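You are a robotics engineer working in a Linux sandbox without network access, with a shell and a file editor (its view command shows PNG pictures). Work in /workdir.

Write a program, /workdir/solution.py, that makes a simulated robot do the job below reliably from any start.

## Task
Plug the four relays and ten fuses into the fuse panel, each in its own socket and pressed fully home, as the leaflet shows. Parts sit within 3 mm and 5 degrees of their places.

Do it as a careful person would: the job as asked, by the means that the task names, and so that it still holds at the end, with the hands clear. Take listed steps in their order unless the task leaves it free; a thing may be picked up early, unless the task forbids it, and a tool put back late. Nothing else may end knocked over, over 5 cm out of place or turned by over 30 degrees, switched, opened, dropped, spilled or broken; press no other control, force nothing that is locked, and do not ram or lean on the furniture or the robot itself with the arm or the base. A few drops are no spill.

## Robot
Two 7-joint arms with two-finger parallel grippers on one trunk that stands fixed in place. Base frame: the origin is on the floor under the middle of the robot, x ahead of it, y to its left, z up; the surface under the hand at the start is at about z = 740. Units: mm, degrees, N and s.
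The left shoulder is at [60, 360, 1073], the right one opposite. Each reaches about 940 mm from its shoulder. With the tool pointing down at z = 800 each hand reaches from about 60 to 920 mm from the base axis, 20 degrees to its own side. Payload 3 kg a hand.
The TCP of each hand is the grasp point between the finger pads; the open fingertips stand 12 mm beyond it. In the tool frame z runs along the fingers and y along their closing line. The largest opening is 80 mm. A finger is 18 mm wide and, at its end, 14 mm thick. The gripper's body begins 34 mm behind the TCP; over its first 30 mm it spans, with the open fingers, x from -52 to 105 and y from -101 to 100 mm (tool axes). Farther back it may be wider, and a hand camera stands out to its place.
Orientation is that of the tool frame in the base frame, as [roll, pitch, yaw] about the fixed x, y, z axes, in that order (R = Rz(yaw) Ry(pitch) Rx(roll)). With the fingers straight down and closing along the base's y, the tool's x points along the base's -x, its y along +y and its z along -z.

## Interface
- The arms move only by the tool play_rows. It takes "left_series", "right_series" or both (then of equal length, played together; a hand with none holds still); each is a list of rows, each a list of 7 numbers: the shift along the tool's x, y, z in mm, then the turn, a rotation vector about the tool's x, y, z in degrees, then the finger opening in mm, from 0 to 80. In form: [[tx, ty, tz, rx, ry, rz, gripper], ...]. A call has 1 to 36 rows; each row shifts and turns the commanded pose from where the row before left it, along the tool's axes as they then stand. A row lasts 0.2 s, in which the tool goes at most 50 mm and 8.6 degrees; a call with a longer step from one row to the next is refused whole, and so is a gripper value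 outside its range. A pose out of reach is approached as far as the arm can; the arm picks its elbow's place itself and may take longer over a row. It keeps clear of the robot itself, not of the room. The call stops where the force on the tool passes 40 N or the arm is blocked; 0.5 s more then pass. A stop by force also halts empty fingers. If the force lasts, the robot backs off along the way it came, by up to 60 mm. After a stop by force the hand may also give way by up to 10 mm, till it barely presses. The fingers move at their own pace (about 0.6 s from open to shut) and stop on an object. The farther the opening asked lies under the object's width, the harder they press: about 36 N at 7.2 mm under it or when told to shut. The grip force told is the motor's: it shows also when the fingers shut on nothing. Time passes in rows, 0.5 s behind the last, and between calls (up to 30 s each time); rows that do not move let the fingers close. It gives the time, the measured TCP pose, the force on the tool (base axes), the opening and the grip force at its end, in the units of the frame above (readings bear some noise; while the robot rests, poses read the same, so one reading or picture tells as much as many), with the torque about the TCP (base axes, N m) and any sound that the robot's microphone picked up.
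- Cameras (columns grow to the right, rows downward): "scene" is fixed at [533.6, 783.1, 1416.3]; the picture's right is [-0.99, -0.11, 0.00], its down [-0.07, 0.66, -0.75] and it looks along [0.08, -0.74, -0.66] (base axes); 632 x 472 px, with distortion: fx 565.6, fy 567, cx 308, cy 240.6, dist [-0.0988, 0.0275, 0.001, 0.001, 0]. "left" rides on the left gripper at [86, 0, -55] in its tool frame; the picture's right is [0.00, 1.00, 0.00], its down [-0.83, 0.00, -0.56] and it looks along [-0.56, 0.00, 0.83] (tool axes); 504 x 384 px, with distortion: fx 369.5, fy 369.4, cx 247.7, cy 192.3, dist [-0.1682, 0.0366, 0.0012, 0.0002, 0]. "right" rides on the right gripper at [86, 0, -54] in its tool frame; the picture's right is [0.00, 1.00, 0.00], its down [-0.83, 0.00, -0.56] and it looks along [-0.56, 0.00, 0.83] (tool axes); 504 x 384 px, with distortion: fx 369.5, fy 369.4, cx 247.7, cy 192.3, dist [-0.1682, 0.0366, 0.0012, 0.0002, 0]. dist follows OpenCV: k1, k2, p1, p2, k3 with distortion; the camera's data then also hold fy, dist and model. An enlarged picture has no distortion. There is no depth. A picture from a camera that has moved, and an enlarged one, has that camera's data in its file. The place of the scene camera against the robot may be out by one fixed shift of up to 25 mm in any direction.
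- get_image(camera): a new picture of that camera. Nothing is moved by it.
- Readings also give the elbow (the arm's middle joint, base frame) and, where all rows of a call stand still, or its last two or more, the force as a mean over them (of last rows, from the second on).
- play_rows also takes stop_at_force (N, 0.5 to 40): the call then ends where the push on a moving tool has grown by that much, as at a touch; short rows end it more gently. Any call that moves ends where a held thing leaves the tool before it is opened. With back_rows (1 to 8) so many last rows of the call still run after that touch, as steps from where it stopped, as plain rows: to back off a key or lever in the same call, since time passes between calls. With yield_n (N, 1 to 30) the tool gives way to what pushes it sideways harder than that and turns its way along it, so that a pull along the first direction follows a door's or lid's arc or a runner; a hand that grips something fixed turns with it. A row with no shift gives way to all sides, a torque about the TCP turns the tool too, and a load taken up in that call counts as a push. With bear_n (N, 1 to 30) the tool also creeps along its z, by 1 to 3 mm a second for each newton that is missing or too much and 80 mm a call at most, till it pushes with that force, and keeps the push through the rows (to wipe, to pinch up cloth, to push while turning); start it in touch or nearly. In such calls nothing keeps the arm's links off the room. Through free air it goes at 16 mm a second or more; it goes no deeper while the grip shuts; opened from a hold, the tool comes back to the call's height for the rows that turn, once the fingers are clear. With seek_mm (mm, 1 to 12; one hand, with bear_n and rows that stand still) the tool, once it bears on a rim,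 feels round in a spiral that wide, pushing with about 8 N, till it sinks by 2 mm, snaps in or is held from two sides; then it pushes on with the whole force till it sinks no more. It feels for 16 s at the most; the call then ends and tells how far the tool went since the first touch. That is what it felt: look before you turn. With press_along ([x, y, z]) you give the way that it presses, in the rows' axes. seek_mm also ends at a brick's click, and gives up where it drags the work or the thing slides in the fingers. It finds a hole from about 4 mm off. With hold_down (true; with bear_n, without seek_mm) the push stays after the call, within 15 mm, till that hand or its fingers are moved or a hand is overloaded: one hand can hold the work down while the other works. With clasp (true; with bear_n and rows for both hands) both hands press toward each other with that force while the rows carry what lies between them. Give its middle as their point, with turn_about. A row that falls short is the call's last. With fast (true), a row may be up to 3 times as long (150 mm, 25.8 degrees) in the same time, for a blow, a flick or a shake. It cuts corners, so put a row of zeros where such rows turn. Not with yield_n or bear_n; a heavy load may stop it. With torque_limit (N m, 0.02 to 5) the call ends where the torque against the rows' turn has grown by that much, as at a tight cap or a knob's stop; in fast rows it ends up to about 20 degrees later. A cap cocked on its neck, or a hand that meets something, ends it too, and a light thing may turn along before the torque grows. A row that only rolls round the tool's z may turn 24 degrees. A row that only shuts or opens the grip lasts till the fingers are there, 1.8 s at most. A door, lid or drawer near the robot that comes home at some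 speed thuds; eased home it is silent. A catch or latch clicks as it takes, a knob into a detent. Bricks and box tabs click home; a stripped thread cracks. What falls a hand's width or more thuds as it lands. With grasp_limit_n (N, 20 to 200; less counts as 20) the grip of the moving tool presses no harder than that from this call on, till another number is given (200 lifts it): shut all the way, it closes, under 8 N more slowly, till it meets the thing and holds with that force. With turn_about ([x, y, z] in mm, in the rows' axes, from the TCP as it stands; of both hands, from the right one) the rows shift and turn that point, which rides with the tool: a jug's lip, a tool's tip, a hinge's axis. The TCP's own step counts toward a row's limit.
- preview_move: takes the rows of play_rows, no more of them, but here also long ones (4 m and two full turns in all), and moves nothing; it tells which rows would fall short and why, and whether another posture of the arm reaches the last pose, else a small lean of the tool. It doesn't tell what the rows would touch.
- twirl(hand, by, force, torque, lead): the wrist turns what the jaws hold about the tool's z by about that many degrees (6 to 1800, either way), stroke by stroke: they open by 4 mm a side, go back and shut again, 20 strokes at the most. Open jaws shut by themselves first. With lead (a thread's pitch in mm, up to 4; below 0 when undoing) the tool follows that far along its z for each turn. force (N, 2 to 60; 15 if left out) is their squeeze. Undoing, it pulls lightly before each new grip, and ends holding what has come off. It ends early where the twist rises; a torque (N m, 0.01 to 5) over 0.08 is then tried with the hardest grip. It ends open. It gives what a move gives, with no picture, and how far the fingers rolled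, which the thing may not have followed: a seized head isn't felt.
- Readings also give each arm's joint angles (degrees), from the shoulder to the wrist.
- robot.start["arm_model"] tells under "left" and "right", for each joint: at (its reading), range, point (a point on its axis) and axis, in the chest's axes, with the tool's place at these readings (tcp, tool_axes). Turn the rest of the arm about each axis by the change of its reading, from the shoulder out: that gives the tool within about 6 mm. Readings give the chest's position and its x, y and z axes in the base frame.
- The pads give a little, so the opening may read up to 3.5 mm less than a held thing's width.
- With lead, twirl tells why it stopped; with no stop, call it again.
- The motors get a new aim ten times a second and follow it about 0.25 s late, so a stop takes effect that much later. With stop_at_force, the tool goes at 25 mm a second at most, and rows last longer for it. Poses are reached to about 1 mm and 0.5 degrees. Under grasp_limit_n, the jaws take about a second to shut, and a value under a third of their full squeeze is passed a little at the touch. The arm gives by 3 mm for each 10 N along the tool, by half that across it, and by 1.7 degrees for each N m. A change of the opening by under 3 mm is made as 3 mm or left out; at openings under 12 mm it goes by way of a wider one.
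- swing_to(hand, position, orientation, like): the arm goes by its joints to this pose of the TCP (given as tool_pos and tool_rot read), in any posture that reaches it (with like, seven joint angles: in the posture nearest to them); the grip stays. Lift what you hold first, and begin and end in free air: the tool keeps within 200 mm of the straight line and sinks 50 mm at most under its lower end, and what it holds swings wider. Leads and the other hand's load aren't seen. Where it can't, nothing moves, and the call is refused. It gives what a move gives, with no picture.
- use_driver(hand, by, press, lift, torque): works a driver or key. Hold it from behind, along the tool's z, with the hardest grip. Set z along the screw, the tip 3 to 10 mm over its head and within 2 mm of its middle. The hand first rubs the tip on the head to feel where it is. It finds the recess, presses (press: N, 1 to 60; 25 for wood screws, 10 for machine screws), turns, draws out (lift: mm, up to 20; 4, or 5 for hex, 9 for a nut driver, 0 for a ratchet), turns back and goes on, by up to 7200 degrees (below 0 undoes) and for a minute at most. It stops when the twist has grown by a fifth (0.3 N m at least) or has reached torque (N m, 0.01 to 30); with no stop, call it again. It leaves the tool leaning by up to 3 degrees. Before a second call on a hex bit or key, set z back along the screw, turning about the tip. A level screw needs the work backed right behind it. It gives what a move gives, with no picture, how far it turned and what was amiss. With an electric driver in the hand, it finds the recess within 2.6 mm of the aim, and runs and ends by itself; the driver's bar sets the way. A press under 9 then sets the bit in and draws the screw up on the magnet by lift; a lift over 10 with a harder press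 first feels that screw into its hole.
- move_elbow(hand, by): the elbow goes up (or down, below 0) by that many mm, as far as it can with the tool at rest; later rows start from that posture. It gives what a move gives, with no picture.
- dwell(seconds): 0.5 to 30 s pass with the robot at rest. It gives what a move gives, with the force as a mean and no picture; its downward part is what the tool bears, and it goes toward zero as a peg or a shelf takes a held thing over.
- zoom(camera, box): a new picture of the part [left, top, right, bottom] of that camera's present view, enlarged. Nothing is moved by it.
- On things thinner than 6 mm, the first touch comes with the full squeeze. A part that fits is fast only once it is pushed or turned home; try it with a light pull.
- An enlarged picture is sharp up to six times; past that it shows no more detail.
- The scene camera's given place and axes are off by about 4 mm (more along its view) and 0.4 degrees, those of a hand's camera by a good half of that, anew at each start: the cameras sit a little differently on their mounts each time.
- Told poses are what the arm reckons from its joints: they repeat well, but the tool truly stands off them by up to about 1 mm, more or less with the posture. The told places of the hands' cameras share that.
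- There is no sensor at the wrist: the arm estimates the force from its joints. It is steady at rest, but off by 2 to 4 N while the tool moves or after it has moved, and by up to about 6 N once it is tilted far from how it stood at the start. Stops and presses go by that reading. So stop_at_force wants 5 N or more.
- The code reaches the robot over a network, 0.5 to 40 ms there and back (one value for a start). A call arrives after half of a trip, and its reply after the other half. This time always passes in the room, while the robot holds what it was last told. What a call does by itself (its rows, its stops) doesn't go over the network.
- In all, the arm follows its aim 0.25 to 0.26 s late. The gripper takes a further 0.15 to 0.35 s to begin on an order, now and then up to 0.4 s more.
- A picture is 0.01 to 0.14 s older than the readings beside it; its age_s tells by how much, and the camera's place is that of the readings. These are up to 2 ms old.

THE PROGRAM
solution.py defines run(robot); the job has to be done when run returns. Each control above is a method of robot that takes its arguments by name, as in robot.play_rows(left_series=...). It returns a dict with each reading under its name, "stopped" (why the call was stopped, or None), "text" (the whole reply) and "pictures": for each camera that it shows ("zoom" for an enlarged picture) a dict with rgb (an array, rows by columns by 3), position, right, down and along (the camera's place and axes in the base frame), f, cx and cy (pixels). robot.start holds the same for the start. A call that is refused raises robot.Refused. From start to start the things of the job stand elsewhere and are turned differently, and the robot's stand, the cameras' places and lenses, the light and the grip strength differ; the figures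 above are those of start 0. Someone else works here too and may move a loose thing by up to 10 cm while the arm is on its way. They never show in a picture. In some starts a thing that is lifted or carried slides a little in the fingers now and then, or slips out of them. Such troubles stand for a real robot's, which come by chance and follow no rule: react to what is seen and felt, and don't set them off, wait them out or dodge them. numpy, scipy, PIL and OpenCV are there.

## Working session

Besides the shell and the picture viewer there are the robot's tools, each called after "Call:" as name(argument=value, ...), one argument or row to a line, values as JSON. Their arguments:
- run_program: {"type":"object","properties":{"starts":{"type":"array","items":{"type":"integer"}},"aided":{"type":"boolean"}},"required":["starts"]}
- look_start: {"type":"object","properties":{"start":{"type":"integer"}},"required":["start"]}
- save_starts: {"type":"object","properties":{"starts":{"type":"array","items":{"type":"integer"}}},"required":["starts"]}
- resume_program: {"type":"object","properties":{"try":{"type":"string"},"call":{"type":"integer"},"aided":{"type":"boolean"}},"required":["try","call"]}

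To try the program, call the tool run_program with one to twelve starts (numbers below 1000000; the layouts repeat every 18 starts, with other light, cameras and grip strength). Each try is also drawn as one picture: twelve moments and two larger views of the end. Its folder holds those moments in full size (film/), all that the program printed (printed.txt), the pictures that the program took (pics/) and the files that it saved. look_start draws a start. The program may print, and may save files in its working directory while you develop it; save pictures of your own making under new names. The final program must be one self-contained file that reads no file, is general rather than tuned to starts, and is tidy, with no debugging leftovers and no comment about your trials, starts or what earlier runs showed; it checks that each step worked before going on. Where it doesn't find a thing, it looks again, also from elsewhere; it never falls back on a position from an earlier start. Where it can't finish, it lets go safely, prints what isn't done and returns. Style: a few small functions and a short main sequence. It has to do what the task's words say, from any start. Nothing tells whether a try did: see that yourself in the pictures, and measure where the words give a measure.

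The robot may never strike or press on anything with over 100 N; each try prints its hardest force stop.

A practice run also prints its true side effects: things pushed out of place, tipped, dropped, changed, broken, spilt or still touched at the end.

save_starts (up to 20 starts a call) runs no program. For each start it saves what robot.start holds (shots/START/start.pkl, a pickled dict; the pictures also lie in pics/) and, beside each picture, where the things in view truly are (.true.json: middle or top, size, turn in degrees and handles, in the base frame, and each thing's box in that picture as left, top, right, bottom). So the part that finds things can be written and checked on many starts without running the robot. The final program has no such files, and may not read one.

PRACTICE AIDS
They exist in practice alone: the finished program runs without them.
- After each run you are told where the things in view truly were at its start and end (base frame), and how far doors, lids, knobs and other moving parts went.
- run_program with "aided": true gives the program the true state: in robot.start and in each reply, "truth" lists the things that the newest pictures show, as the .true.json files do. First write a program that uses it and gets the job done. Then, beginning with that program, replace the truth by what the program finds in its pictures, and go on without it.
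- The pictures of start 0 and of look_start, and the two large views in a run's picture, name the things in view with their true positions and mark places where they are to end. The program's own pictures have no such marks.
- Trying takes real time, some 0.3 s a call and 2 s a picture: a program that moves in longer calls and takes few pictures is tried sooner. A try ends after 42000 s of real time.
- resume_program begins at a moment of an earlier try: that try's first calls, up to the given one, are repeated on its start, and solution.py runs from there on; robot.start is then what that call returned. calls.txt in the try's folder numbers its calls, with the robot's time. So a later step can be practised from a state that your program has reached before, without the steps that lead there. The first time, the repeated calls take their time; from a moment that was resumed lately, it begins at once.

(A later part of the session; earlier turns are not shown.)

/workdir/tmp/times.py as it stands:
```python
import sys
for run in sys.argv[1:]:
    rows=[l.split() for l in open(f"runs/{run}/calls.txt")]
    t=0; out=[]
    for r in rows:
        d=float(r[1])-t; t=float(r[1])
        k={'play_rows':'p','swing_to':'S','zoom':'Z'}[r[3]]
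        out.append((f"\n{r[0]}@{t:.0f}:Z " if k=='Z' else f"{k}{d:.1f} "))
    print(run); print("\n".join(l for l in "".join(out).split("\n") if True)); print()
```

```bash
cd /workdir && cat > solution.py <<'E'
def run(robot):
    print(robot.start["stopped"])
    print(robot.start["text"][:1500])
E
python tmp/times.py 040_start9015 | sed -n 1,200p | cut -c1-170
```

```text
040_start9015
S1.6 S2.0 
3@4:Z S2.9 p1.6 p3.2 p1.4 S1.9 
9@15:Z S2.0 
11@17:Z S3.0 
13@20:Z 
14@20:Z S5.9 
16@26:Z S1.5 
18@27:Z S3.0 
20@30:Z S1.6 
22@32:Z S3.4 
24@35:Z S3.1 S2.9 p1.3 p3.1 p1.4 S1.8 
31@49:Z S1.9 
33@51:Z S3.1 
35@54:Z 
36@54:Z S5.2 
38@59:Z S1.7 
40@61:Z S2.9 
42@64:Z S1.7 
44@66:Z S3.5 
46@69:Z S3.6 
48@73:Z S1.6 
50@74:Z S2.9 
52@77:Z S1.8 
54@79:Z S3.3 
56@82:Z S2.9 S2.5 
59@88:Z S2.2 
61@90:Z S3.0 
63@93:Z S2.3 
65@96:Z S3.3 
67@99:Z S19.8 
69@119:Z S2.4 
71@121:Z S6.2 
73@127:Z S4.9 
75@132:Z S18.5 
77@151:Z S1.7 S2.8 
80@155:Z S9.5 
82@165:Z S2.8 
84@168:Z S24.1 
86@192:Z S4.8 
88@196:Z S9.1 
90@206:Z S3.6 
92@209:Z S25.8 
94@235:Z S4.2 
96@239:Z S7.3 
98@246:Z S3.8 
100@250:Z S6.8 
102@257:Z S2.5 
104@260:Z S7.0 S3.6 
107@270:Z S3.1 
109@273:Z S6.8 
111@280:Z S4.4 
113@284:Z S9.4 
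115@294:Z S3.0 
117@297:Z S17.1 
119@314:Z S1.6 S2.7 
122@318:Z S6.0 
124@324:Z S4.9 
126@329:Z S10.0 p1.1 
129@340:Z p3.1 p0.9 p1.1 p1.4 S1.4 S2.5 p1.8 p1.8 p1.1 p1.2 S2.3 
141@359:Z S5.6 S4.7 p1.9 
145@371:Z p2.9 p0.9 p1.2 p1.3 S1.5 S4.0 S1.0 p1.5 p1.9 
155@387:Z p1.6 p0.8 p0.7 p0.7 p0.8 p0.7 p0.8 p0.7 p0.7 p0.7 p0.8 p0.7 p0.7 p0.8 p0.7 p0.7 p0.8 p0.7 p0.8 p1.6 p1.4 p1.1 S6.2 S1.3 p1.3 
181@415:Z p3.1 p1.0 p1.1 p1.3 S1.2 S3.1 p1.7 p2.0 p1.1 p1.2 S2.4 
193@434:Z S4.7 S4.6 S1.0 p1.2 
198@446:Z p3.1 p0.9 p1.2 p1.3 S1.6 S2.4 S2.5 S1.0 p1.5 p1.8 
209@463:Z p1.6 p0.7 p0.8 p0.7 p0.7 p0.7 p0.8 p0.7 p0.7 p0.8 p0.7 p0.8 p0.7 p0.7 p0.8 p0.7 p0.7 p0.7 p0.8 p0.7 p1.5 p1.5 p1.1 S4.0 S1.3 p1.3 
236@489:Z p3.1 p1.0 p0.9 p1.3 S1.2 S2.9 p1.8 p1.5 p1.4 p1.3 S3.3 
248@509:Z S6.5 S1.0 p1.3 
252@518:Z p2.9 p1.1 p1.2 p1.3 S1.4 S2.4 S2.4 S1.1 p1.5 p2.0 
263@535:Z p1.7 p0.7 p0.8 p0.7 p0.7 p0.8 p0.7 p0.7 p0.8 p0.7 p0.7 p0.8 p0.7 p0.7 p0.8 p0.7 p0.7 p0.8 p0.7 p1.5 p1.2 p1.1 S5.7 S3.5 p1.2 
289@564:Z p3.1 p1.1 p1.2 p1.3 S2.1 S4.1 S1.2 p1.8 p1.5 p1.5 p1.2 S2.4 
302@587:Z S7.1 S4.0 p1.3 
306@599:Z p3.1 p1.1 p1.2 p1.5 S1.3 S2.5 S2.4 S0.9 p1.6 p1.9 
317@617:Z p1.6 p0.8 p0.7 p0.7 p0.8 p0.7 p0.7 p0.8 p0.7 p0.7 p0.8 p0.7 p0.7 p0.8 p0.7 p0.7 p0.8 p0.7 p0.8 p1.5 p1.4 p1.2 S2.7 
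341@639:Z S6.0 p1.3 
344@646:Z p3.1 p1.4 p0.7 p1.1 p1.4 S1.2 S1.8 p1.8 p1.7 p0.9 p1.1 S2.4 S3.8 p1.2 
359@670:Z p3.1 p1.7 p1.1 p1.4 S1.5 S2.3 S2.4 S0.9 p1.6 p1.9 
370@688:Z p1.7 p0.7 p0.7 p0.8 p0.7 p0.8 p0.7 p0.7 p0.7 p0.8 p0.7 p0.7 p0.8 p0.7 p0.8 p0.7 p0.7 p0.7 p0.8 p1.3 p1.2 p1.1 S3.4 S1.5 p1.3 
396@712:Z p3.2 p1.1 p1.1 p1.4 S1.1 S2.2 p1.7 p2.1 p1.4 p1.2 S2.5 S3.8 p1.0 
410@736:Z p3.1 p1.9 p1.1 p1.3 S2.1 S2.6 S2.3 S1.0 p1.5 p2.0 
421@755:Z p1.8 p0.7 p0.8 p0.8 p0.7 p0.8 p0.7 p0.7 p0.8 p0.7 p0.7 p0.8 p0.7 p0.7 p0.8 p0.7 p0.7 p1.4 p1.4 p1.1 S2.8 S2.6 p1.2 
445@779:Z p3.1 p1.6 p1.3 p1.4 S1.2 S1.8 p1.8 p1.9 p1.5 p1.3 S2.6 S3.8 p1.2 
459@804:Z p3.2 p1.8 p1.1 p1.3 S1.4 S3.2 S2.4 S0.9 p1.6 p1.8 
470@822:Z p1.8 p0.7 p0.7 p0.7 p0.8 p0.7 p0.8 p0.7 p0.7 p0.7 p0.8 p0.7 p0.8 p0.7 p0.7 p0.8 p0.7 p0.7 p1.3 p1.5 p1.1 S2.6 S2.4 p2.0 
495@847:Z p2.8 p1.4 p0.7 p1.1 p1.4 S1.4 S2.7 S0.9 p1.8 p1.9 p1.4 p1.1 S2.6 S3.6 p1.3 
511@874:Z p3.1 p1.3 p0.8 p0.9 p1.3 S1.4 S2.4 S2.4 S0.9 p1.6 p2.0 
523@892:Z p1.7 p0.7 p0.8 p0.7 p0.7 p0.8 p0.7 p0.7 p0.8 p0.7 p0.7 p0.8 p0.7 p0.7 p0.8 p0.7 p0.7 p0.8 p0.7 p1.3 p1.2 p1.1 S2.5 
547@913:Z S4.2 p0.9 
550@918:Z p3.2 p1.3 p0.7 p1.2 p1.3 S1.3 S3.1 S1.0 p1.7 p1.9 p1.1 p1.2 S2.0 S3.8 p0.9 
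566@944:Z p2.9 p1.4 p0.7 p0.9 p1.4 S1.4 S2.4 S2.4 S1.0 p1.5 p1.9 
578@962:Z p1.9 p0.7 p0.8 p0.7 p0.7 p0.8 p0.7 p0.7 p0.8 p0.7 p0.7 p0.8 p0.7 p0.7 p0.8 p1.3 p1.1 p1.2 S2.2 S2.0 p1.2 
600@983:Z p2.8 p1.5 p1.1 p1.4 S1.1 S1.3 p1.7 p1.8 p1.1 p1.1 S2.2 S3.7 p1.0 
614@1005:Z p2.9 p1.4 p0.7 p1.1 p1.3 S1.4 S2.4 S2.4 S1.0 p1.5 p1.9 
626@1023:Z p1.8 p0.7 p0.7 p0.8 p0.7 p0.8 p0.7 p0.7 p0.8 p0.7 p0.7 p0.8 p0.7 p0.7 p0.8 p1.3 p1.1 p1.2 S3.3 S2.4 S1.1 p1.4 
649@1046:Z p3.1 p1.3 p0.8 p0.8 p1.4 S1.7 S2.3 p1.8 p2.0 p1.4 p1.2 S2.1 S3.8 p1.2 
664@1071:Z p3.0 p1.3 p0.8 p1.1 p1.3 S1.4 S2.3 S2.4 S0.9 p1.6 p1.9 
676@1090:Z p1.7 p0.8 p0.7 p0.8 p0.7 p0.7 p0.8 p0.7 p0.7 p0.8 p0.7 p0.7 p0.7 p0.8 p0.7 p1.4 p1.1 p1.1 S2.9 S2.6 p1.2 
698@1112:Z p3.1 p1.4 p0.7 p1.1 p1.4 S1.2 S4.3 p1.8 p1.5 p1.5 p1.2 S2.2 S4.0 p1.1 
713@1138:Z p3.0 p1.7 p1.3 p1.4 S4.4 S0.9 p1.6 p1.9 
722@1154:Z p1.8 p0.7 p0.8 p0.7 p0.7 p0.8 p0.7 p0.7 p0.8 p0.7 p0.7 p0.8 p0.7 p0.7 p0.8 p1.3 p1.4 p1.2 S3.6 p1.1 
743@1175:Z p3.1 p1.6 p1.1 p1.4 S4.0 p1.8 p1.9 p1.1 p1.2 S2.4 S3.8 p1.2 
756@1200:Z p3.1 p1.4 p0.7 p1.1 p1.4 S4.3 S1.0 p1.5 p2.0 
766@1216:Z p1.8 p0.7 p0.7 p0.8 p0.7 p0.8 p0.7 p0.7 p0.8 p0.7 p0.7 p0.7 p0.8 p0.7 p0.8 p1.3 p1.1 p1.2 S1.7 S2.1 p0.9 
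788@1237:Z p3.0 p1.3 p0.8 p1.1 p1.3 S2.6 p1.7 p1.9 p1.4 p1.2 S2.6 S3.7 p1.2 
802@1261:Z p3.0 p1.4 p0.7 p1.1 p1.4 S1.3 S2.4 S2.3 S1.0 p1.6 p1.9 
814@1279:Z p1.8 p0.7 p0.8 p0.7 p0.7 p0.8 p0.7 p0.7 p0.8 p0.7 p0.7 p0.8 p0.7 p0.7 p0.8 p1.3 p1.5 p1.1 S2.8 
834@1298:Z S3.5 S0.8 
```

Call:
resume_program(
  try="040_start9015",
  call=420,
)

```text
start 9015: the program ran to its end; ended at 755 s after 0 calls; force stops 0; side effects: maxi orange is still touched; picture: runs/043_start9015/film.png
truly, at the start (base frame, mm): black relay middle [531.0, 356.0, 754.0], turned -16.0 degrees; green relay middle [544.0, 122.0, 754.0], turned 120.0 degrees; grey relay middle [583.0, 196.0, 754.0], turned -75.0 degrees; yellow relay middle [843.0, 323.0, 754.0], turned -105.0 degrees; blue maxi fuse middle [530.0, -190.0, 744.0], turned 1.0 degrees; orange maxi fuse middle [528.0, 28.0, 744.0], turned 75.0 degrees; green maxi fuse middle [564.0, -297.0, 744.0], turned -12.0 degrees; red maxi fuse middle [860.0, -264.0, 744.0], turned 44.0 degrees; yellow blade fuse middle [797.0, -230.0, 743.0], turned 79.0 degrees; red blade fuse middle [610.0, 86.0, 749.0], turned 178.0 degrees; green blade fuse middle [794.0, -99.0, 743.0], turned -96.0 degrees; brown blade fuse middle [638.0, -389.0, 743.0], turned 169.0 degrees; blue blade fuse middle [494.0, -30.0, 743.0], turned 151.0 degrees; purple blade fuse middle [560.0, -77.0, 743.0], turned 76.0 degrees; fuse holder middle [685.0, -275.0, 749.0], turned -90.0 degrees; relay holder middle [685.0, 255.0, 749.0], turned -90.0 degrees
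truly, at the end (base frame, mm): black relay middle [719.0, 78.0, 797.0], turned -90.0 degrees; green relay middle [719.0, 26.0, 797.0], turned -90.0 degrees; grey relay middle [719.0, -26.0, 797.0], turned -90.0 degrees; yellow relay middle [719.0, -78.0, 797.0], turned -90.0 degrees; orange maxi fuse middle [661.0, 71.0, 807.0], turned -90.0 degrees; red maxi fuse middle [860.0, -264.0, 744.0], turned 44.0 degrees; yellow blade fuse middle [797.0, -230.0, 743.0], turned 79.0 degrees; red blade fuse middle [610.0, 86.0, 749.0], turned 178.0 degrees; green blade fuse middle [794.0, -99.0, 743.0], turned -96.0 degrees; brown blade fuse middle [638.0, -389.0, 743.0], turned 169.0 degrees; relay holder middle [685.0, 255.0, 749.0], turned -90.0 degrees; leaflet middle [937.0, 27.0, 873.0], turned -88.0 degrees; fuse holder middle [685.0, -275.0, 749.0], turned -90.0 degrees
stopped in row 6 (right hand): the force on the tool changed by as much as was asked; the commanded pose now lies on the row's line, as far along as the tool got
time: 754.9
left_tool_pos: [454.5, 422.4, 1116.0]
left_tool_rot: [179.9, 0.0, -180.0]
left_contact_force: [-1.4, -1.5, -0.3]
left_wrist_torque: [0.24, -0.13, -0.14]
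left_grip_width: 34.0
left_grip_force: 0.2
left_joint angles: [-8.4, -28.0, -0.6, 140.1, -0.3, 67.9, -8.7]
left_elbow: [-14.8, 349.8, 1390.9]
right_tool_pos: [661.3, 64.1, 818.3]
right_tool_rot: [-179.9, 9.8, -89.7]
right_contact_force: [-1.0, 0.6, 1.2]
right_wrist_torque: [0.01, 0.01, 0.1]
right_grip_width: 28.3
right_grip_force: 40.2
right_joint angles: [26.5, 49.4, 9.2, 84.4, 1.9, 41.4, -59.4]
right_elbow: [315.8, -217.0, 1217.1]
right joints allow a turn about the tool's z of: [200.0, -170.0]
chest position: [-0.1, 0.1, 1073.1]
chest axes: [[1.0, 0.0, 0.0], [0.0, 1.0, 0.0], [0.0, 0.0, 1.0]]
stopped in row 6 (right hand): the force on the tool changed by as much as was asked; the commanded pose now lies on the row's line, as far along as the tool got
```

Call:
resume_program(
  try="040_start9015",
  call=600,
)

```text
start 9015: the program ran to its end; ended at 983 s after 0 calls; force stops 0; side effects: none; picture: runs/044_start9015/film.png
truly, at the start (base frame, mm): black relay middle [531.0, 356.0, 754.0], turned -16.0 degrees; green relay middle [544.0, 122.0, 754.0], turned 120.0 degrees; grey relay middle [583.0, 196.0, 754.0], turned -75.0 degrees; yellow relay middle [843.0, 323.0, 754.0], turned -105.0 degrees; blue maxi fuse middle [530.0, -190.0, 744.0], turned 1.0 degrees; orange maxi fuse middle [528.0, 28.0, 744.0], turned 75.0 degrees; green maxi fuse middle [564.0, -297.0, 744.0], turned -12.0 degrees; red maxi fuse middle [860.0, -264.0, 744.0], turned 44.0 degrees; yellow blade fuse middle [797.0, -230.0, 743.0], turned 79.0 degrees; red blade fuse middle [610.0, 86.0, 749.0], turned 178.0 degrees; green blade fuse middle [794.0, -99.0, 743.0], turned -96.0 degrees; brown blade fuse middle [638.0, -389.0, 743.0], turned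 169.0 degrees; blue blade fuse middle [494.0, -30.0, 743.0], turned 151.0 degrees; purple blade fuse middle [560.0, -77.0, 743.0], turned 76.0 degrees; fuse holder middle [685.0, -275.0, 749.0], turned -90.0 degrees; relay holder middle [685.0, 255.0, 749.0], turned -90.0 degrees
truly, at the end (base frame, mm): black relay middle [719.0, 78.0, 797.0], turned -90.0 degrees; green relay middle [719.0, 26.0, 797.0], turned -90.0 degrees; grey relay middle [719.0, -26.0, 797.0], turned -90.0 degrees; yellow relay middle [719.0, -78.0, 797.0], turned -90.0 degrees; blue maxi fuse middle [661.0, 92.0, 795.0], turned -90.0 degrees; orange maxi fuse middle [661.0, 66.0, 795.0], turned -90.0 degrees; green maxi fuse middle [661.0, 40.0, 795.0], turned -90.0 degrees; red maxi fuse middle [661.0, 14.0, 795.0], turned -90.0 degrees; yellow blade fuse middle [661.0, -18.0, 793.0], turned -90.0 degrees; red blade fuse middle [610.0, 86.0, 749.0], turned 178.0 degrees; green blade fuse middle [794.0, -99.0, 743.0], turned -96.0 degrees; brown blade fuse middle [638.0, -389.0, 743.0], turned 169.0 degrees; blue blade fuse middle [494.0, -30.0, 743.0], turned 151.0 degrees; purple blade fuse middle [560.0, -77.0, 743.0], turned 76.0 degrees; relay holder middle [685.0, 255.0, 749.0], turned -90.0 degrees; leaflet middle [937.0, 27.0, 873.0], turned -88.0 degrees
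None
2.50 times; it has an f, cx and cy of its own
```

```bash
cd /workdir && sed -n 900,1330p tmp/final_v5.py
```

```text
def hover(tools):
    """Where the hand stands to look before it goes in to a grasp."""
    return moved(tools, -12 * sinking(tools)) @ shift(z=-45)


def tip_level(tools, opening):
    """The height of the fingertips' lowest corner."""
    return tools[..., 2, 3] + 12 * tools[..., 2, 2] - np.abs(tools[..., 2, :2]) @ [9, opening / 2 + 14.5]


def covered(tools, points, margin):
    """For each tool pose, the share of the points that lie between the pads, by a margin."""
    local = (points - tools[:, None, :3, 3]) @ tools[:, :3, :3]
    return np.clip(9.5 - margin - np.abs(local[..., ::2] - [0, 3]), 0, 1).prod(2).mean(1)


def pad_grasps(shape, pose, axis, sign, askew):
    """Tool poses that close about along one axis of a part: with the width, their tilts and how well the pads hold."""
    size = np.array([shape.width, shape.thickness, shape.height])
    width = size[axis] + shape.pin * (axis == 2)
    level = shift(*apply(pose, shape.middle - UP * (width - size[axis]) / 2))
    level[:3, 1] = turn(z=askew)[:3, :3] @ pose[:3, axis] * sign
    level[:3, 2] = sinking(level)
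    level[:3, 0] = np.cross(level[:3, 1], level[:3, 2])
    tools = level @ SLIDES_AND_TILTS
    short = np.maximum(lowest(shape, pose) + TIP_GAP - tip_level(tools, width + 6), 0) / -level[2, 2]
    tools = np.vstack([moved(tools, -level[:3, 2] * (short[:, None] + rise)) for rise in (0, 1.5, 3, 6)])
    face = [np.linspace(0.5 - long / 2, long / 2 - 0.5, 9) if k != axis else [0] for k, long in enumerate(size)]
    area = covered(tools, apply(pose, shape.middle + list(itertools.product(*face))), 0) * size.prod() / size[axis]
    firm = area / min(0.7 * shape.height * shape.thickness, 220)
    if axis == 2:
        tips = [b.pose[:3, 3] + b.half * [t, t, -1] for b in shape.pins for t in np.linspace(-1, 1, 5)]
        firm = np.minimum(firm, 1.3 * covered(tools, apply(pose, tips), 1))
    return tools, width, np.resize(TILTS, len(tools)), firm


def finger_room(tools, widths, plays, boxes):
    """How far the fingers, shut or open by their play, stay from the boxes just before they are at each pose."""
    least = np.full(len(tools), 2.6)
    for side, out, back in itertools.product((-1, 1), (widths / 2, widths / 2 + plays), (2, 12)):
        finger = moved(tools, tools[:, :3, 1] * side * np.reshape(out, (-1, 1)) - sinking(tools) * back)
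        least = np.minimum(least, room(finger, FINGER * [1, side, 1, 1], boxes))
    return least


def grasps(shape, pose, boxes, askews, shunned=()):
    """A part's grasps that keep the hand off the boxes, the best first. An askew part turns as the fingers shut."""
    found = []
    for axis, sign, askew in itertools.product(np.flatnonzero(np.abs(pose[2, :3]) < 0.6), (1, -1), askews):
        tools, width, tilts, firm = pad_grasps(shape, pose, axis, sign, askew)
        holds = inv(tools) @ turned(pose, shape.middle, askew * UP)
        left = firm > 0.35
        for tool in shunned:
            left &= norm((tools - tool)[:, :3] * [1, 1, 1, 0.02], axis=(1, 2)) > 0.4
        left[left] = room(tools[left], HAND, near(boxes, pose[:3, 3], 200)) > 2
        weak = 3 * np.maximum(1 - firm, 0) - 0.1 * firm + (0, shape is not RELAY, 1.5)[axis] + abs(askew) / 10
        kinds = 1000 * (2 * axis + (sign > 0)) + tilts
        for slack in (4.5, 2.5):
            numbers, play = np.flatnonzero(left), slack + 9 * np.sin(np.radians(abs(askew)))
            free = finger_room(tools[left], width, play, near(boxes, pose[:3, 3], 90))
            found += [(tools[k], holds[k], width, play, kinds[k], weak[k] + 1.5 * (2.6 - f) + (slack < 4))
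                      for k, f in zip(numbers, free) if f > 0.9]
            left[left] = free < 2.6
    return Grasps(*map(np.array, zip(*sorted(found, key=lambda grasp: grasp[-1])))) if found else None


def stages(shape, panel, boxes):
    """Poses along the panel's front edge, head outward, where a level hand can take the part again; with costs."""
    found = []
    for y in np.arange(-98, 99, 14):
        pose = panel @ shift(PANEL_EDGE + 5 + shape.height, y, shape.thickness / 2) @ turn(y=-90)
        level = panel @ hand_pose((PANEL_EDGE + 5, y, max(12, shape.thickness / 2)), 180, 80)
        corners = apply(pose, list(itertools.product((0, 9), np.linspace(-1, 1, 9) * shape.width / 2, (0, -shape.pin))))
        if gap(corners + 2 * UP, boxes).min() > 1.9:
            cramped = room(np.array([level, moved(level, [-50, 0, 15])]), HAND, boxes).min() < 5
            found += [(pose @ turn(z=roll), 4 * cramped + abs(y + 56) / 100 + 4 * (shape is RELAY and roll != 90))
                      for roll in ((0, 90, 180, 270) if shape is RELAY else (90, 270))]
    return found


def open_spot(panel, boxes):
    """The point of the table in front of the panel that is farthest from everything."""
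    points = apply(panel, level_grid(np.array([-190, 0, -PANEL_HEIGHT]), 120, 10)[8:-8].reshape(-1, 3))
    free = gap(points, [b for b in boxes if b.half.max() < 200])
    return points[np.minimum(free, 90 - norm(points - points.mean(0), axis=1) / 20).argmax()]


def firsts(kinds, wanted):
    """The numbers of the first wanted item of each kind."""
    return np.flatnonzero(wanted)[np.unique(kinds[wanted], return_index=True)[1]]


def pairings(options, goals, boxes, suits):
    """For each kind of grasp, the best grasp and goal that fit together: (cost, the grasp's number, goal)."""
    pairs = {}
    for goal, cost in goals:
        ends = goal @ inv(options.holds)
        numbers = firsts(options.kinds, suits(ends))
        numbers = numbers[room(ends[numbers], HAND, near(boxes, goal[:3, 3], 200)) > 2.5]
        free = finger_room(ends[numbers], options.widths[numbers], 2.5, near(boxes, goal[:3, 3], 90))
        for k in numbers[free > 1]:
            slant = np.arccos(np.clip(-np.array([options.tools[k, 2, 2], ends[k, 2, 2]]), -1, 1))
            pair = cost + options.costs[k] + 0.5 * slant[0] + 2 * slant[1] + goal[2, 2] * max(ends[k, 1, 0], 0), k, goal
            key = options.kinds[k], ends[k, 0, 0] + ends[k, 1, 0] > 0
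            pairs[key] = min(pairs.get(key, pair), pair, key=lambda p: p[0])
    return sorted(pairs.values(), key=lambda p: p[0])


def reachable(arms, options, pairs, boxes):
    """The cheapest of the pairs that an arm can carry out; the first arm is liked best."""
    for first in range(0, len(pairs), 24):
        costs, numbers, goals = map(np.array, zip(*pairs[first:first + 24]))
        used, back = np.unique(numbers, return_inverse=True)
        ends, tools = goals @ inv(options.holds[numbers]), options.tools[used]
        starts = np.vstack([moved(ends, 43 * UP), hover(tools)])
        strains = np.array([arm.lead_ins(starts, np.vstack([ends, tools]), boxes)[1] for arm in arms])
        totals = costs + strains[:, :len(costs)] + strains[:, len(costs):][:, back] + [[0], [0.7]]
        if np.isfinite(totals).any():
            arm, best = np.unravel_index(totals.argmin(), totals.shape)
            k = numbers[best]
            return Plan(arms[arm], options.tools[k], options.holds[k], options.widths[k], options.plays[k], goals[best])


def plan_way(arms, part, pose, panel, boxes, shunned):
    """How to take a part to its socket, its pins in sight; or else to the panel's edge; or else into the open."""
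    options = grasps(part.shape, pose, boxes, (0,), shunned)
    if options is None or options.costs[0] > 2.5:
        options = grasps(part.shape, pose, boxes, (0, -10, 10, -20, 20), shunned)
    if options is None:
        return None
    top, spot = panel[2, 3], open_spot(panel, boxes)
    sockets = [(panel @ part.socket @ turn(z=angle), 0) for angle in part.shape.turns]
    rests = lying(part.shape)[:-1] + lying(part.shape, 30)[:-2] + lying(part.shape, -30)[:-2]
    rests = [(shift(*spot) @ turn(z=yaw) @ rest, 8 * rest[2, 2] ** 2 + 4 * abs(rest[2, 0]))
             for rest in rests for yaw in range(0, 360, 60)]
    for goals, suits in (
            (sockets, lambda ends: (ends[:, 2, 2] < -0.9) & (ends[:, 2, 0] < 0.1) & (tip_level(ends, 30) > top + 2)),
            (stages(part.shape, panel, boxes), lambda ends: (ends[:, 2, 2] < -0.08) & (tip_level(ends, 30) > top)),
            (rests, lambda ends: (ends[:, 2, 2] < -0.3) & (tip_level(ends, 30) > spot[2] - 1))):
        plan = reachable(arms, options, pairings(options, goals, boxes, suits), boxes)
        if plan:
            return plan


def pressers(arm, top, opening, boxes):
    """The poses that the arm can reach with one fingertip on a point, and how little each is liked."""
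    leans = [np.eye(4)] + [turn(*turn(z=way)[:3, 0] * by) for way in range(0, 360, 45) for by in (6, 12, 20, 35)]
    tools, dislike = [], []
    for lean, yaw, side in itertools.product(leans, range(0, 360, 15), (-1, 1)):
        tool = shift(*top) @ lean @ hand_pose((0, 0, 0), yaw, 0)
        low = np.clip(-15 * tool[2, :2], -1, 1) * [8, 6]
        for spot in [low] if low.any() else itertools.product((0, -6, 6), (0, -7, 4)):
            tools.append(tool @ shift(-spot[0], -spot[1] - side * (opening / 2 + 7), -12))
            dislike.append(3 * norm(tool[2, :2]) + norm(spot) / 15)
    tools = np.array(tools)
    stretch = norm(tools[:, :3, 3] - 220 * tools[:, :3, 2] - arm.chain.points[1], axis=1)
    blocked = room(tools, np.vstack([HAND, finger_balls(opening)]), near(boxes, top, 200)) < 1.5
    dislike = np.where(blocked, np.inf, dislike + np.maximum(stretch - 780, 0) / 8)
    best = np.argsort(dislike)[:120]
    dislike = dislike[best] + arm.lead_ins(moved(tools[best], 45 * UP), tools[best], boxes)[1] / 2
    return tools[best][np.isfinite(dislike)], dislike[np.isfinite(dislike)]


def drag_ways(arm, shape, pose, boxes, shunned):
    """The level ways along which a part might be drawn, with their costs, the cheapest first."""
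    middle, points = apply(pose, shape.middle), apply(pose, shape.edges[:, :3])
    standing = [b for b in boxes if b.pose[2, 3] + np.abs(b.pose[2, :3]) @ b.half > points[:, 2].min() + 2]
    ways = np.array([turn(z=angle)[:3, 0] * far for angle in range(0, 360, 15) for far in (40, 80)])
    scrape = gap(points[::5] + np.linspace(0.1, 1, 10)[:, None, None, None] * ways[:, None], standing).min((0, 2))
    costs = (np.maximum(min(gap(points[::5], standing).min(), 2) - scrape, 0)
             - np.minimum(gap(middle + ways, standing), 60) / 20
             + np.maximum(norm(middle + ways - arm.chain.points[1], axis=1) - 800, 0) / 10
             + sum(3.0 * (norm((middle + ways - tool[:3, 3])[:, :2], axis=1) < 25) for tool in shunned))
    return sorted(zip(costs, ways), key=lambda pair: pair[0])


def plan_drag(arms, shape, pose, boxes, shunned):
    """How to draw a part into the open with a fingertip on it: the arm, its opening, its pose, and the way."""
    middle, top = apply(pose, shape.middle), apply(pose, shape.edges[:, :3])[:, 2].max()
    arm, nearby = min(arms, key=lambda arm: norm(middle - arm.chain.points[1])), near(boxes, middle, 250)
    drags = []
    for opening in (0, 80):
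        tools, dislike = pressers(arm, np.r_[middle[:2], top], opening, boxes)
        balls, found = np.vstack([HAND, finger_balls(opening)]), 0
        for cost, way in drag_ways(arm, shape, pose, nearby, shunned):
            free = np.min([room(moved(tools, way * t), balls, nearby) for t in np.linspace(0, 1, 5)], 0)
            totals = dislike + np.where(free > 1, 3 / np.maximum(free, 1), np.inf) + opening / 80
            if np.isfinite(totals).any():
                after, found = grasps(shape, moved(pose, way), boxes, (0,)), found + 1
                total = cost + totals.min() + min(after.costs[0] if after else 4, 4)
                drags.append((total, opening, tools[totals.argmin()], way))
            if found == 4:
                break
    if not drags:
        raise Lost("no hand gets at it")
    return arm, *min(drags, key=lambda option: option[0])[1:]


# ---------------------------------------------------------------- what is known of the table

class Bench:
    """The panel's pose, the boxes that stay, the parts' poses, and the two arms, of which the first is at work."""

    def __init__(self, robot):
        self.arms = [Arm(robot, "right"), Arm(robot, "left")]
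        self.panel, self.fixed, self.poses, self.home = None, [], {}, set()
        self.shades, self.shunned = {}, []

    def place(self, panel, others):
        self.panel, self.fixed = panel, placed(panel, HOUSING + PLATE + CABLE + TABLE + WALLS) + others

    def loose(self):
        return [part for part in PARTS if part.name in self.poses and part.name not in self.home]

    def missing(self):
        return [part for part in PARTS if part.name not in self.poses]

    def part_boxes(self, but=None):
        others = [part for part in PARTS if part is not but and part.name in self.poses]
        return [b for part in others for b in placed(self.poses[part.name], part.shape.boxes)]

    def boxes(self, but=None):
        """All that is in the way, except for one part."""
        return self.fixed + self.part_boxes(but)

    def use(self, arm):
        """Put an arm to work, drawing the other one back."""
        if arm is not self.arms[0]:
            self.arms[0].travel(HOME, self.boxes())
            self.arms.reverse()
        return arm

    def park(self):
        for arm in self.arms:
            with suppress(Trouble):
                arm.travel(HOME, self.boxes())

    def arm_for(self, point):
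        """Bring in the arm that is to look at a point: the one on its side, unless only the other one sees well."""
        def merit(arm):
            stretch = max(norm(point - arm.chain.points[1]) - 880, 0)
            return arm.side * point[1] + 60 * (arm is self.arms[0]) - 1000 * arm.dazzled - 10 * stretch
        return self.use(max(self.arms, key=merit))

    def ground(self, points):
        """The points, each put on the highest level top that is under it."""
        levels = np.full(points.shape[:-1], self.panel[2, 3] - PANEL_HEIGHT)
        for b in self.fixed:
            top = b.pose[2, 3] + b.half[2]
            if b.half[:2].min() > 30 and top < self.panel[2, 3] + 1:
                over = (np.abs((points - b.pose[:3, 3]) @ b.pose[:3, :2]) < b.half[:2]).all(-1)
                levels = np.maximum(levels, top * over)
        return np.concatenate([points[..., :2], levels[..., None]], -1)


def settled(shape, pose, boxes):
    """A pose that is nearly level, set exactly level on what is under it."""
    axis = np.abs(pose[2, :3]).argmax()
    if abs(pose[2, axis]) < 0.997:
        return pose
    pose = turned(pose, shape.middle, np.degrees(np.cross(pose[:3, axis] * np.sign(pose[2, axis]), UP)))
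    under = near(boxes, apply(pose, shape.middle), shape.radius)
    tops = np.array([b.pose[2, 3] + b.half[2] for b in under] + [0.0]) - lowest(shape, pose)
    drop = tops[np.abs(tops).argmin()]
    return shift(z=drop) @ pose if abs(drop) < 3 else pose


# ---------------------------------------------------------------- finding things

# Where the left camera looks (panel x and y, distance, yaw, lean); the right one looks at the mirror image.
WIDE_SIGHTS = [(-170, 130, 380, 0, 18), (-170, 370, 380, 0, 18), (100, 370, 380, 0, 18), (110, 130, 380, 0, 12),
               (90, 20, 300, -170, 30)]
NEAR_SIGHTS = [(-90, 70, 270, 0, 6), (0, 170, 270, -90, 12), (95, 80, 270, -150, 18), (0, 50, 270, -30, 30),
               (-220, 250, 380, -60, 6), (170, 280, 380, -60, 6), (0, 480, 380, 0, 30)]


def sightings(bench, sights, side):
    """The first arm's views of one side of the table."""
    arm, views = bench.arms[0], []
    for x, y, distance, yaw, lean in sights:
        with suppress(Trouble):
            point = apply(bench.panel, [x, side * y, -PANEL_HEIGHT])
            turns = np.array([0, -20, 20] if side == arm.side else range(-180, 180, 30))
            arm.view_from_above(point, distance, bench.boxes(), side * (yaw + turns), lean)
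            views.append(arm.look())
    return views


def tour(bench, sights):
    """Both arms' views of their sides of the table, and of the other side if the camera there is dazzled."""
    views = []
    for arm, other in (bench.arms[:], bench.arms[::-1]):
        bench.use(arm)
        for side in [arm.side] + [other.side] * other.dazzled:
            views += sightings(bench, sights, side)
    return views


def two_views(bench, point, distance, span):
    """A view of a point from above and one from aslant."""
    arm = bench.arm_for(point)
    arm.view_from_above(point, distance, bench.boxes())
    first = arm.look(point, span)
    arm.view_from_above(point, distance, bench.boxes(), liked=-3, unlike=first)
    return [first, arm.look(point, span)]


def table_grid(panel, height):
    return level_grid(apply(panel, [0, 0, height - PANEL_HEIGHT]), 570, 2)[115:-115]


def overview(views, grid, colours, blockers):
    """For each colour, how much the grid's points look like it in the views that see them; and how many views do."""
    total, count = np.zeros((len(colours), *grid.shape[:2])), np.zeros(grid.shape[:2])
    for view in views:
        pixels = view.project(grid)
        seen = view.inside(pixels)
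        seen[seen] = view.sees(grid[seen], blockers)
        weight = seen * (1 - 0.95 * sample(view.burnt, pixels))
        total += weight * np.array([sample(likeness(view, colour), pixels) for colour in colours])
        count += weight
    return total / np.maximum(count, 0.01), count


def white_patch(views, grid, patch, border, turn_limit, blockers):
    """The score and pose on a grid of a white patch, given as a box, that has no other white within a border box."""
    cells = level_grid(np.zeros(3), 2 * int(border.half.max() * 0.65), 2)
    inner = np.clip(0.5 - gap(cells, [patch]) / 2, 0, 1)
    outer = (gap(cells, [border]) < 0) - inner
    pattern = inner - outer * inner.sum() / outer.sum()
    (white,), count = overview(views, grid, ["white"], blockers)
    return best_places((white - 0.7) * (count > 0), grid, pattern, np.arange(-turn_limit, turn_limit + 1), 1)[0]


def find_holders(views, panel, holders, boxes):
    """Seek the empty holders in this order, clear of the boxes: their scores, and the boxes with theirs added."""
    scores = []
    for holder in holders:
        patch, border = (Box(np.eye(4), holder.half + more) for more in (0, 12))
        taken = [Box(b.pose, b.half + 8) for b in boxes]
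        score, top = white_patch(views, table_grid(panel, 18), patch, border, 45, taken)
        scores.append(score)
        boxes = boxes + placed(top @ shift(z=-18), [Box(holder.pose, holder.half + [2.5, 2.5, 0])])
    return scores, boxes


def furniture(views, panel):
    """The boxes of the leaflet, found by the white margin along its foot, and of the two holders."""
    margin, border = box((0, 9), (-210, 210), (-9, 9)), box((-9, 9), (-230, 230), (-9, 9))
    score, foot = white_patch(views, table_grid(panel, 0), margin, border, 30, placed(panel, HOUSING))
    leaflet = placed(foot @ shift(-2), LEAFLET)
    tries = [find_holders(views, panel, order, leaflet) for order in itertools.permutations(HOLDERS)]
    scores, boxes = max(tries, key=lambda found: sum(found[0]))
    if min(score, *scores) < 0.35:
        raise Trouble("the leaflet or a holder is not seen")
    return boxes


def family(part):
    """The colour by which a part is sought: black and grey count as one."""
    return part.colour if part.colour in HUES else "plain"


def patches(image, grid, least):
    """The middles of an image's patches of at least so many cells, the largest first."""
    strong = cv2.morphologyEx(np.uint8(image > 0.3), cv2.MORPH_OPEN, np.ones((2, 2)))
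    count, labels = cv2.connectedComponents(cv2.dilate(strong, np.ones((2, 2))))
    weights = sorted((image * strong * (labels == k) for k in range(1, count)), key=np.sum, reverse=True)
    return [np.tensordot(w, grid, 2) / w.sum() for w in weights if w.sum() > least]


def spots(bench, views):
    """For each colour, the places that show it where nothing known lies. Greys show on wood, or by hiding print."""
    colours, table = sorted({part.colour for part in PARTS} & set(HUES)), table_grid(bench.panel, 3.5)
    grid, known = bench.ground(table) + 7 * UP, [Box(b.pose, b.half + 3) for b in bench.boxes()]
    blockers = bench.fixed + known[len(bench.fixed):]
    images = dict(zip(colours, overview(views, grid, colours, blockers)[0]))
    bright = np.max([image for colour, image in images.items() if colour != "brown"], 0)
    apart = cv2.dilate(bright, np.ones((5, 5))) < 0.4
    found = {colour: patches(image * (apart if colour == "brown" else image == bright), grid, 3)
             for colour, image in images.items()}
    found["plain"] = patches(overview(views, table, ["plain"], known)[0][0] * apart, table, 12)
    marks = apply(bench.panel, PRINT + UP)
    blank = marks[overview(views, marks[None], ["blank"], blockers)[0][0, 0] > 0.3]
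    crowds = norm(blank[:, None] - blank, axis=2) < 25
    if crowds.any() and crowds.sum(1).max() > 7:
        found["plain"].append(blank[crowds[crowds.sum(1).argmax()]].mean(0))
    return found


def body_points(shape, pose):
    steps = np.array(list(itertools.product(np.linspace(-0.35, 0.35, 5), repeat=3)))
    return apply(pose, shape.middle + steps * [shape.width, shape.thickness, shape.height])[None]


def tint(part, pose, views, blockers):
    """The share of a part's body that shows its colour in the views; None where they don't see it."""
    shares, count = overview(views, body_points(part.shape, pose), [family(part)], blockers)
    return shares[0][count > 0.5].mean() if (count > 0.5).mean() > 0.3 else None


def inspect(bench, parts, point):
    """Look closely at a place, and give whichever of these parts lies there, with its pose noted."""
    foot, floor = bench.ground(point), bench.panel[2, 3] - PANEL_HEIGHT
    views, blockers = two_views(bench, foot + 6 * UP, 190, 90), near(bench.boxes(), foot, 200)
    fits = [(*locate(part, views, foot, floor, blockers), part) for part in parts]
    score, share, pose, part = max(fits, key=lambda found: found[0])
    body, colour = body_points(part.shape, pose), tint(part, pose, views, blockers)
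    shade = np.median(sample(views[0].light, views[0].project(body)))
    shared = (gap(body, bench.part_boxes()) < -1).mean()
    if part.colour in GREYS:
        part = min(parts, key=lambda relay: abs(shade - {"black": -0.6, "grey": 0.05}[relay.colour]))
    if score < 0.6 or share < 0.55 or colour is not None and colour < 0.3 or shared > 0.15:
        raise Trouble("it is not there")
    bench.poses[part.name], bench.shades[part.name] = settled(part.shape, pose, bench.fixed), shade
    return part


def sort_greys(bench):
    """Of the two colourless relays, the darker is the black one."""
    names = [part.name for part in bench.loose() if part.colour in GREYS]
    if len(names) == 2 and bench.shades["black relay"] > bench.shades["grey relay"]:
        for known in (bench.poses, bench.shades):
            known.update(zip(names, [known[name] for name in names[::-1]]))


def survey(bench, views):
    """Forget the loose parts that the views show are gone, and look closely where they show one that is not known."""
    sought = bench.missing()
    for part in bench.loose():
```

Call:
resume_program(
  try="040_start9015",
  call=722,
)

```text
start 9015: the program ran to its end; ended at 1155 s after 0 calls; force stops 1, the hardest at 40 N; side effects: blade brown is still touched; picture: runs/045_start9015/film.png
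truly, at the start (base frame, mm): black relay middle [531.0, 356.0, 754.0], turned -16.0 degrees; green relay middle [544.0, 122.0, 754.0], turned 120.0 degrees; grey relay middle [583.0, 196.0, 754.0], turned -75.0 degrees; yellow relay middle [843.0, 323.0, 754.0], turned -105.0 degrees; blue maxi fuse middle [530.0, -190.0, 744.0], turned 1.0 degrees; orange maxi fuse middle [528.0, 28.0, 744.0], turned 75.0 degrees; green maxi fuse middle [564.0, -297.0, 744.0], turned -12.0 degrees; red maxi fuse middle [860.0, -264.0, 744.0], turned 44.0 degrees; yellow blade fuse middle [797.0, -230.0, 743.0], turned 79.0 degrees; red blade fuse middle [610.0, 86.0, 749.0], turned 178.0 degrees; green blade fuse middle [794.0, -99.0, 743.0], turned -96.0 degrees; brown blade fuse middle [638.0, -389.0, 743.0], turned 169.0 degrees; blue blade fuse middle [494.0, -30.0, 743.0], turned 151.0 degrees; purple blade fuse middle [560.0, -77.0, 743.0], turned 76.0 degrees; fuse holder middle [685.0, -275.0, 749.0], turned -90.0 degrees; relay holder middle [685.0, 255.0, 749.0], turned -90.0 degrees
truly, at the end (base frame, mm): black relay middle [719.0, 78.0, 797.0], turned -90.0 degrees; green relay middle [719.0, 26.0, 797.0], turned -90.0 degrees; grey relay middle [719.0, -26.0, 797.0], turned -90.0 degrees; yellow relay middle [719.0, -78.0, 797.0], turned -90.0 degrees; blue maxi fuse middle [661.0, 92.0, 795.0], turned -90.0 degrees; orange maxi fuse middle [661.0, 66.0, 795.0], turned -90.0 degrees; green maxi fuse middle [661.0, 40.0, 795.0], turned -90.0 degrees; red maxi fuse middle [661.0, 14.0, 795.0], turned -90.0 degrees; yellow blade fuse middle [661.0, -18.0, 793.0], turned -90.0 degrees; red blade fuse middle [661.0, -35.0, 793.0], turned -90.0 degrees; brown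 blade fuse middle [661.0, -64.0, 800.0], turned -90.0 degrees; blue blade fuse middle [494.0, -30.0, 743.0], turned 151.0 degrees; purple blade fuse middle [560.0, -77.0, 743.0], turned 76.0 degrees; fuse holder middle [685.0, -275.0, 749.0], turned -90.0 degrees; leaflet middle [937.0, 27.0, 873.0], turned -88.0 degrees; relay holder middle [685.0, 255.0, 749.0], turned -90.0 degrees
None
1.93 times; it has an f, cx and cy of its own
```

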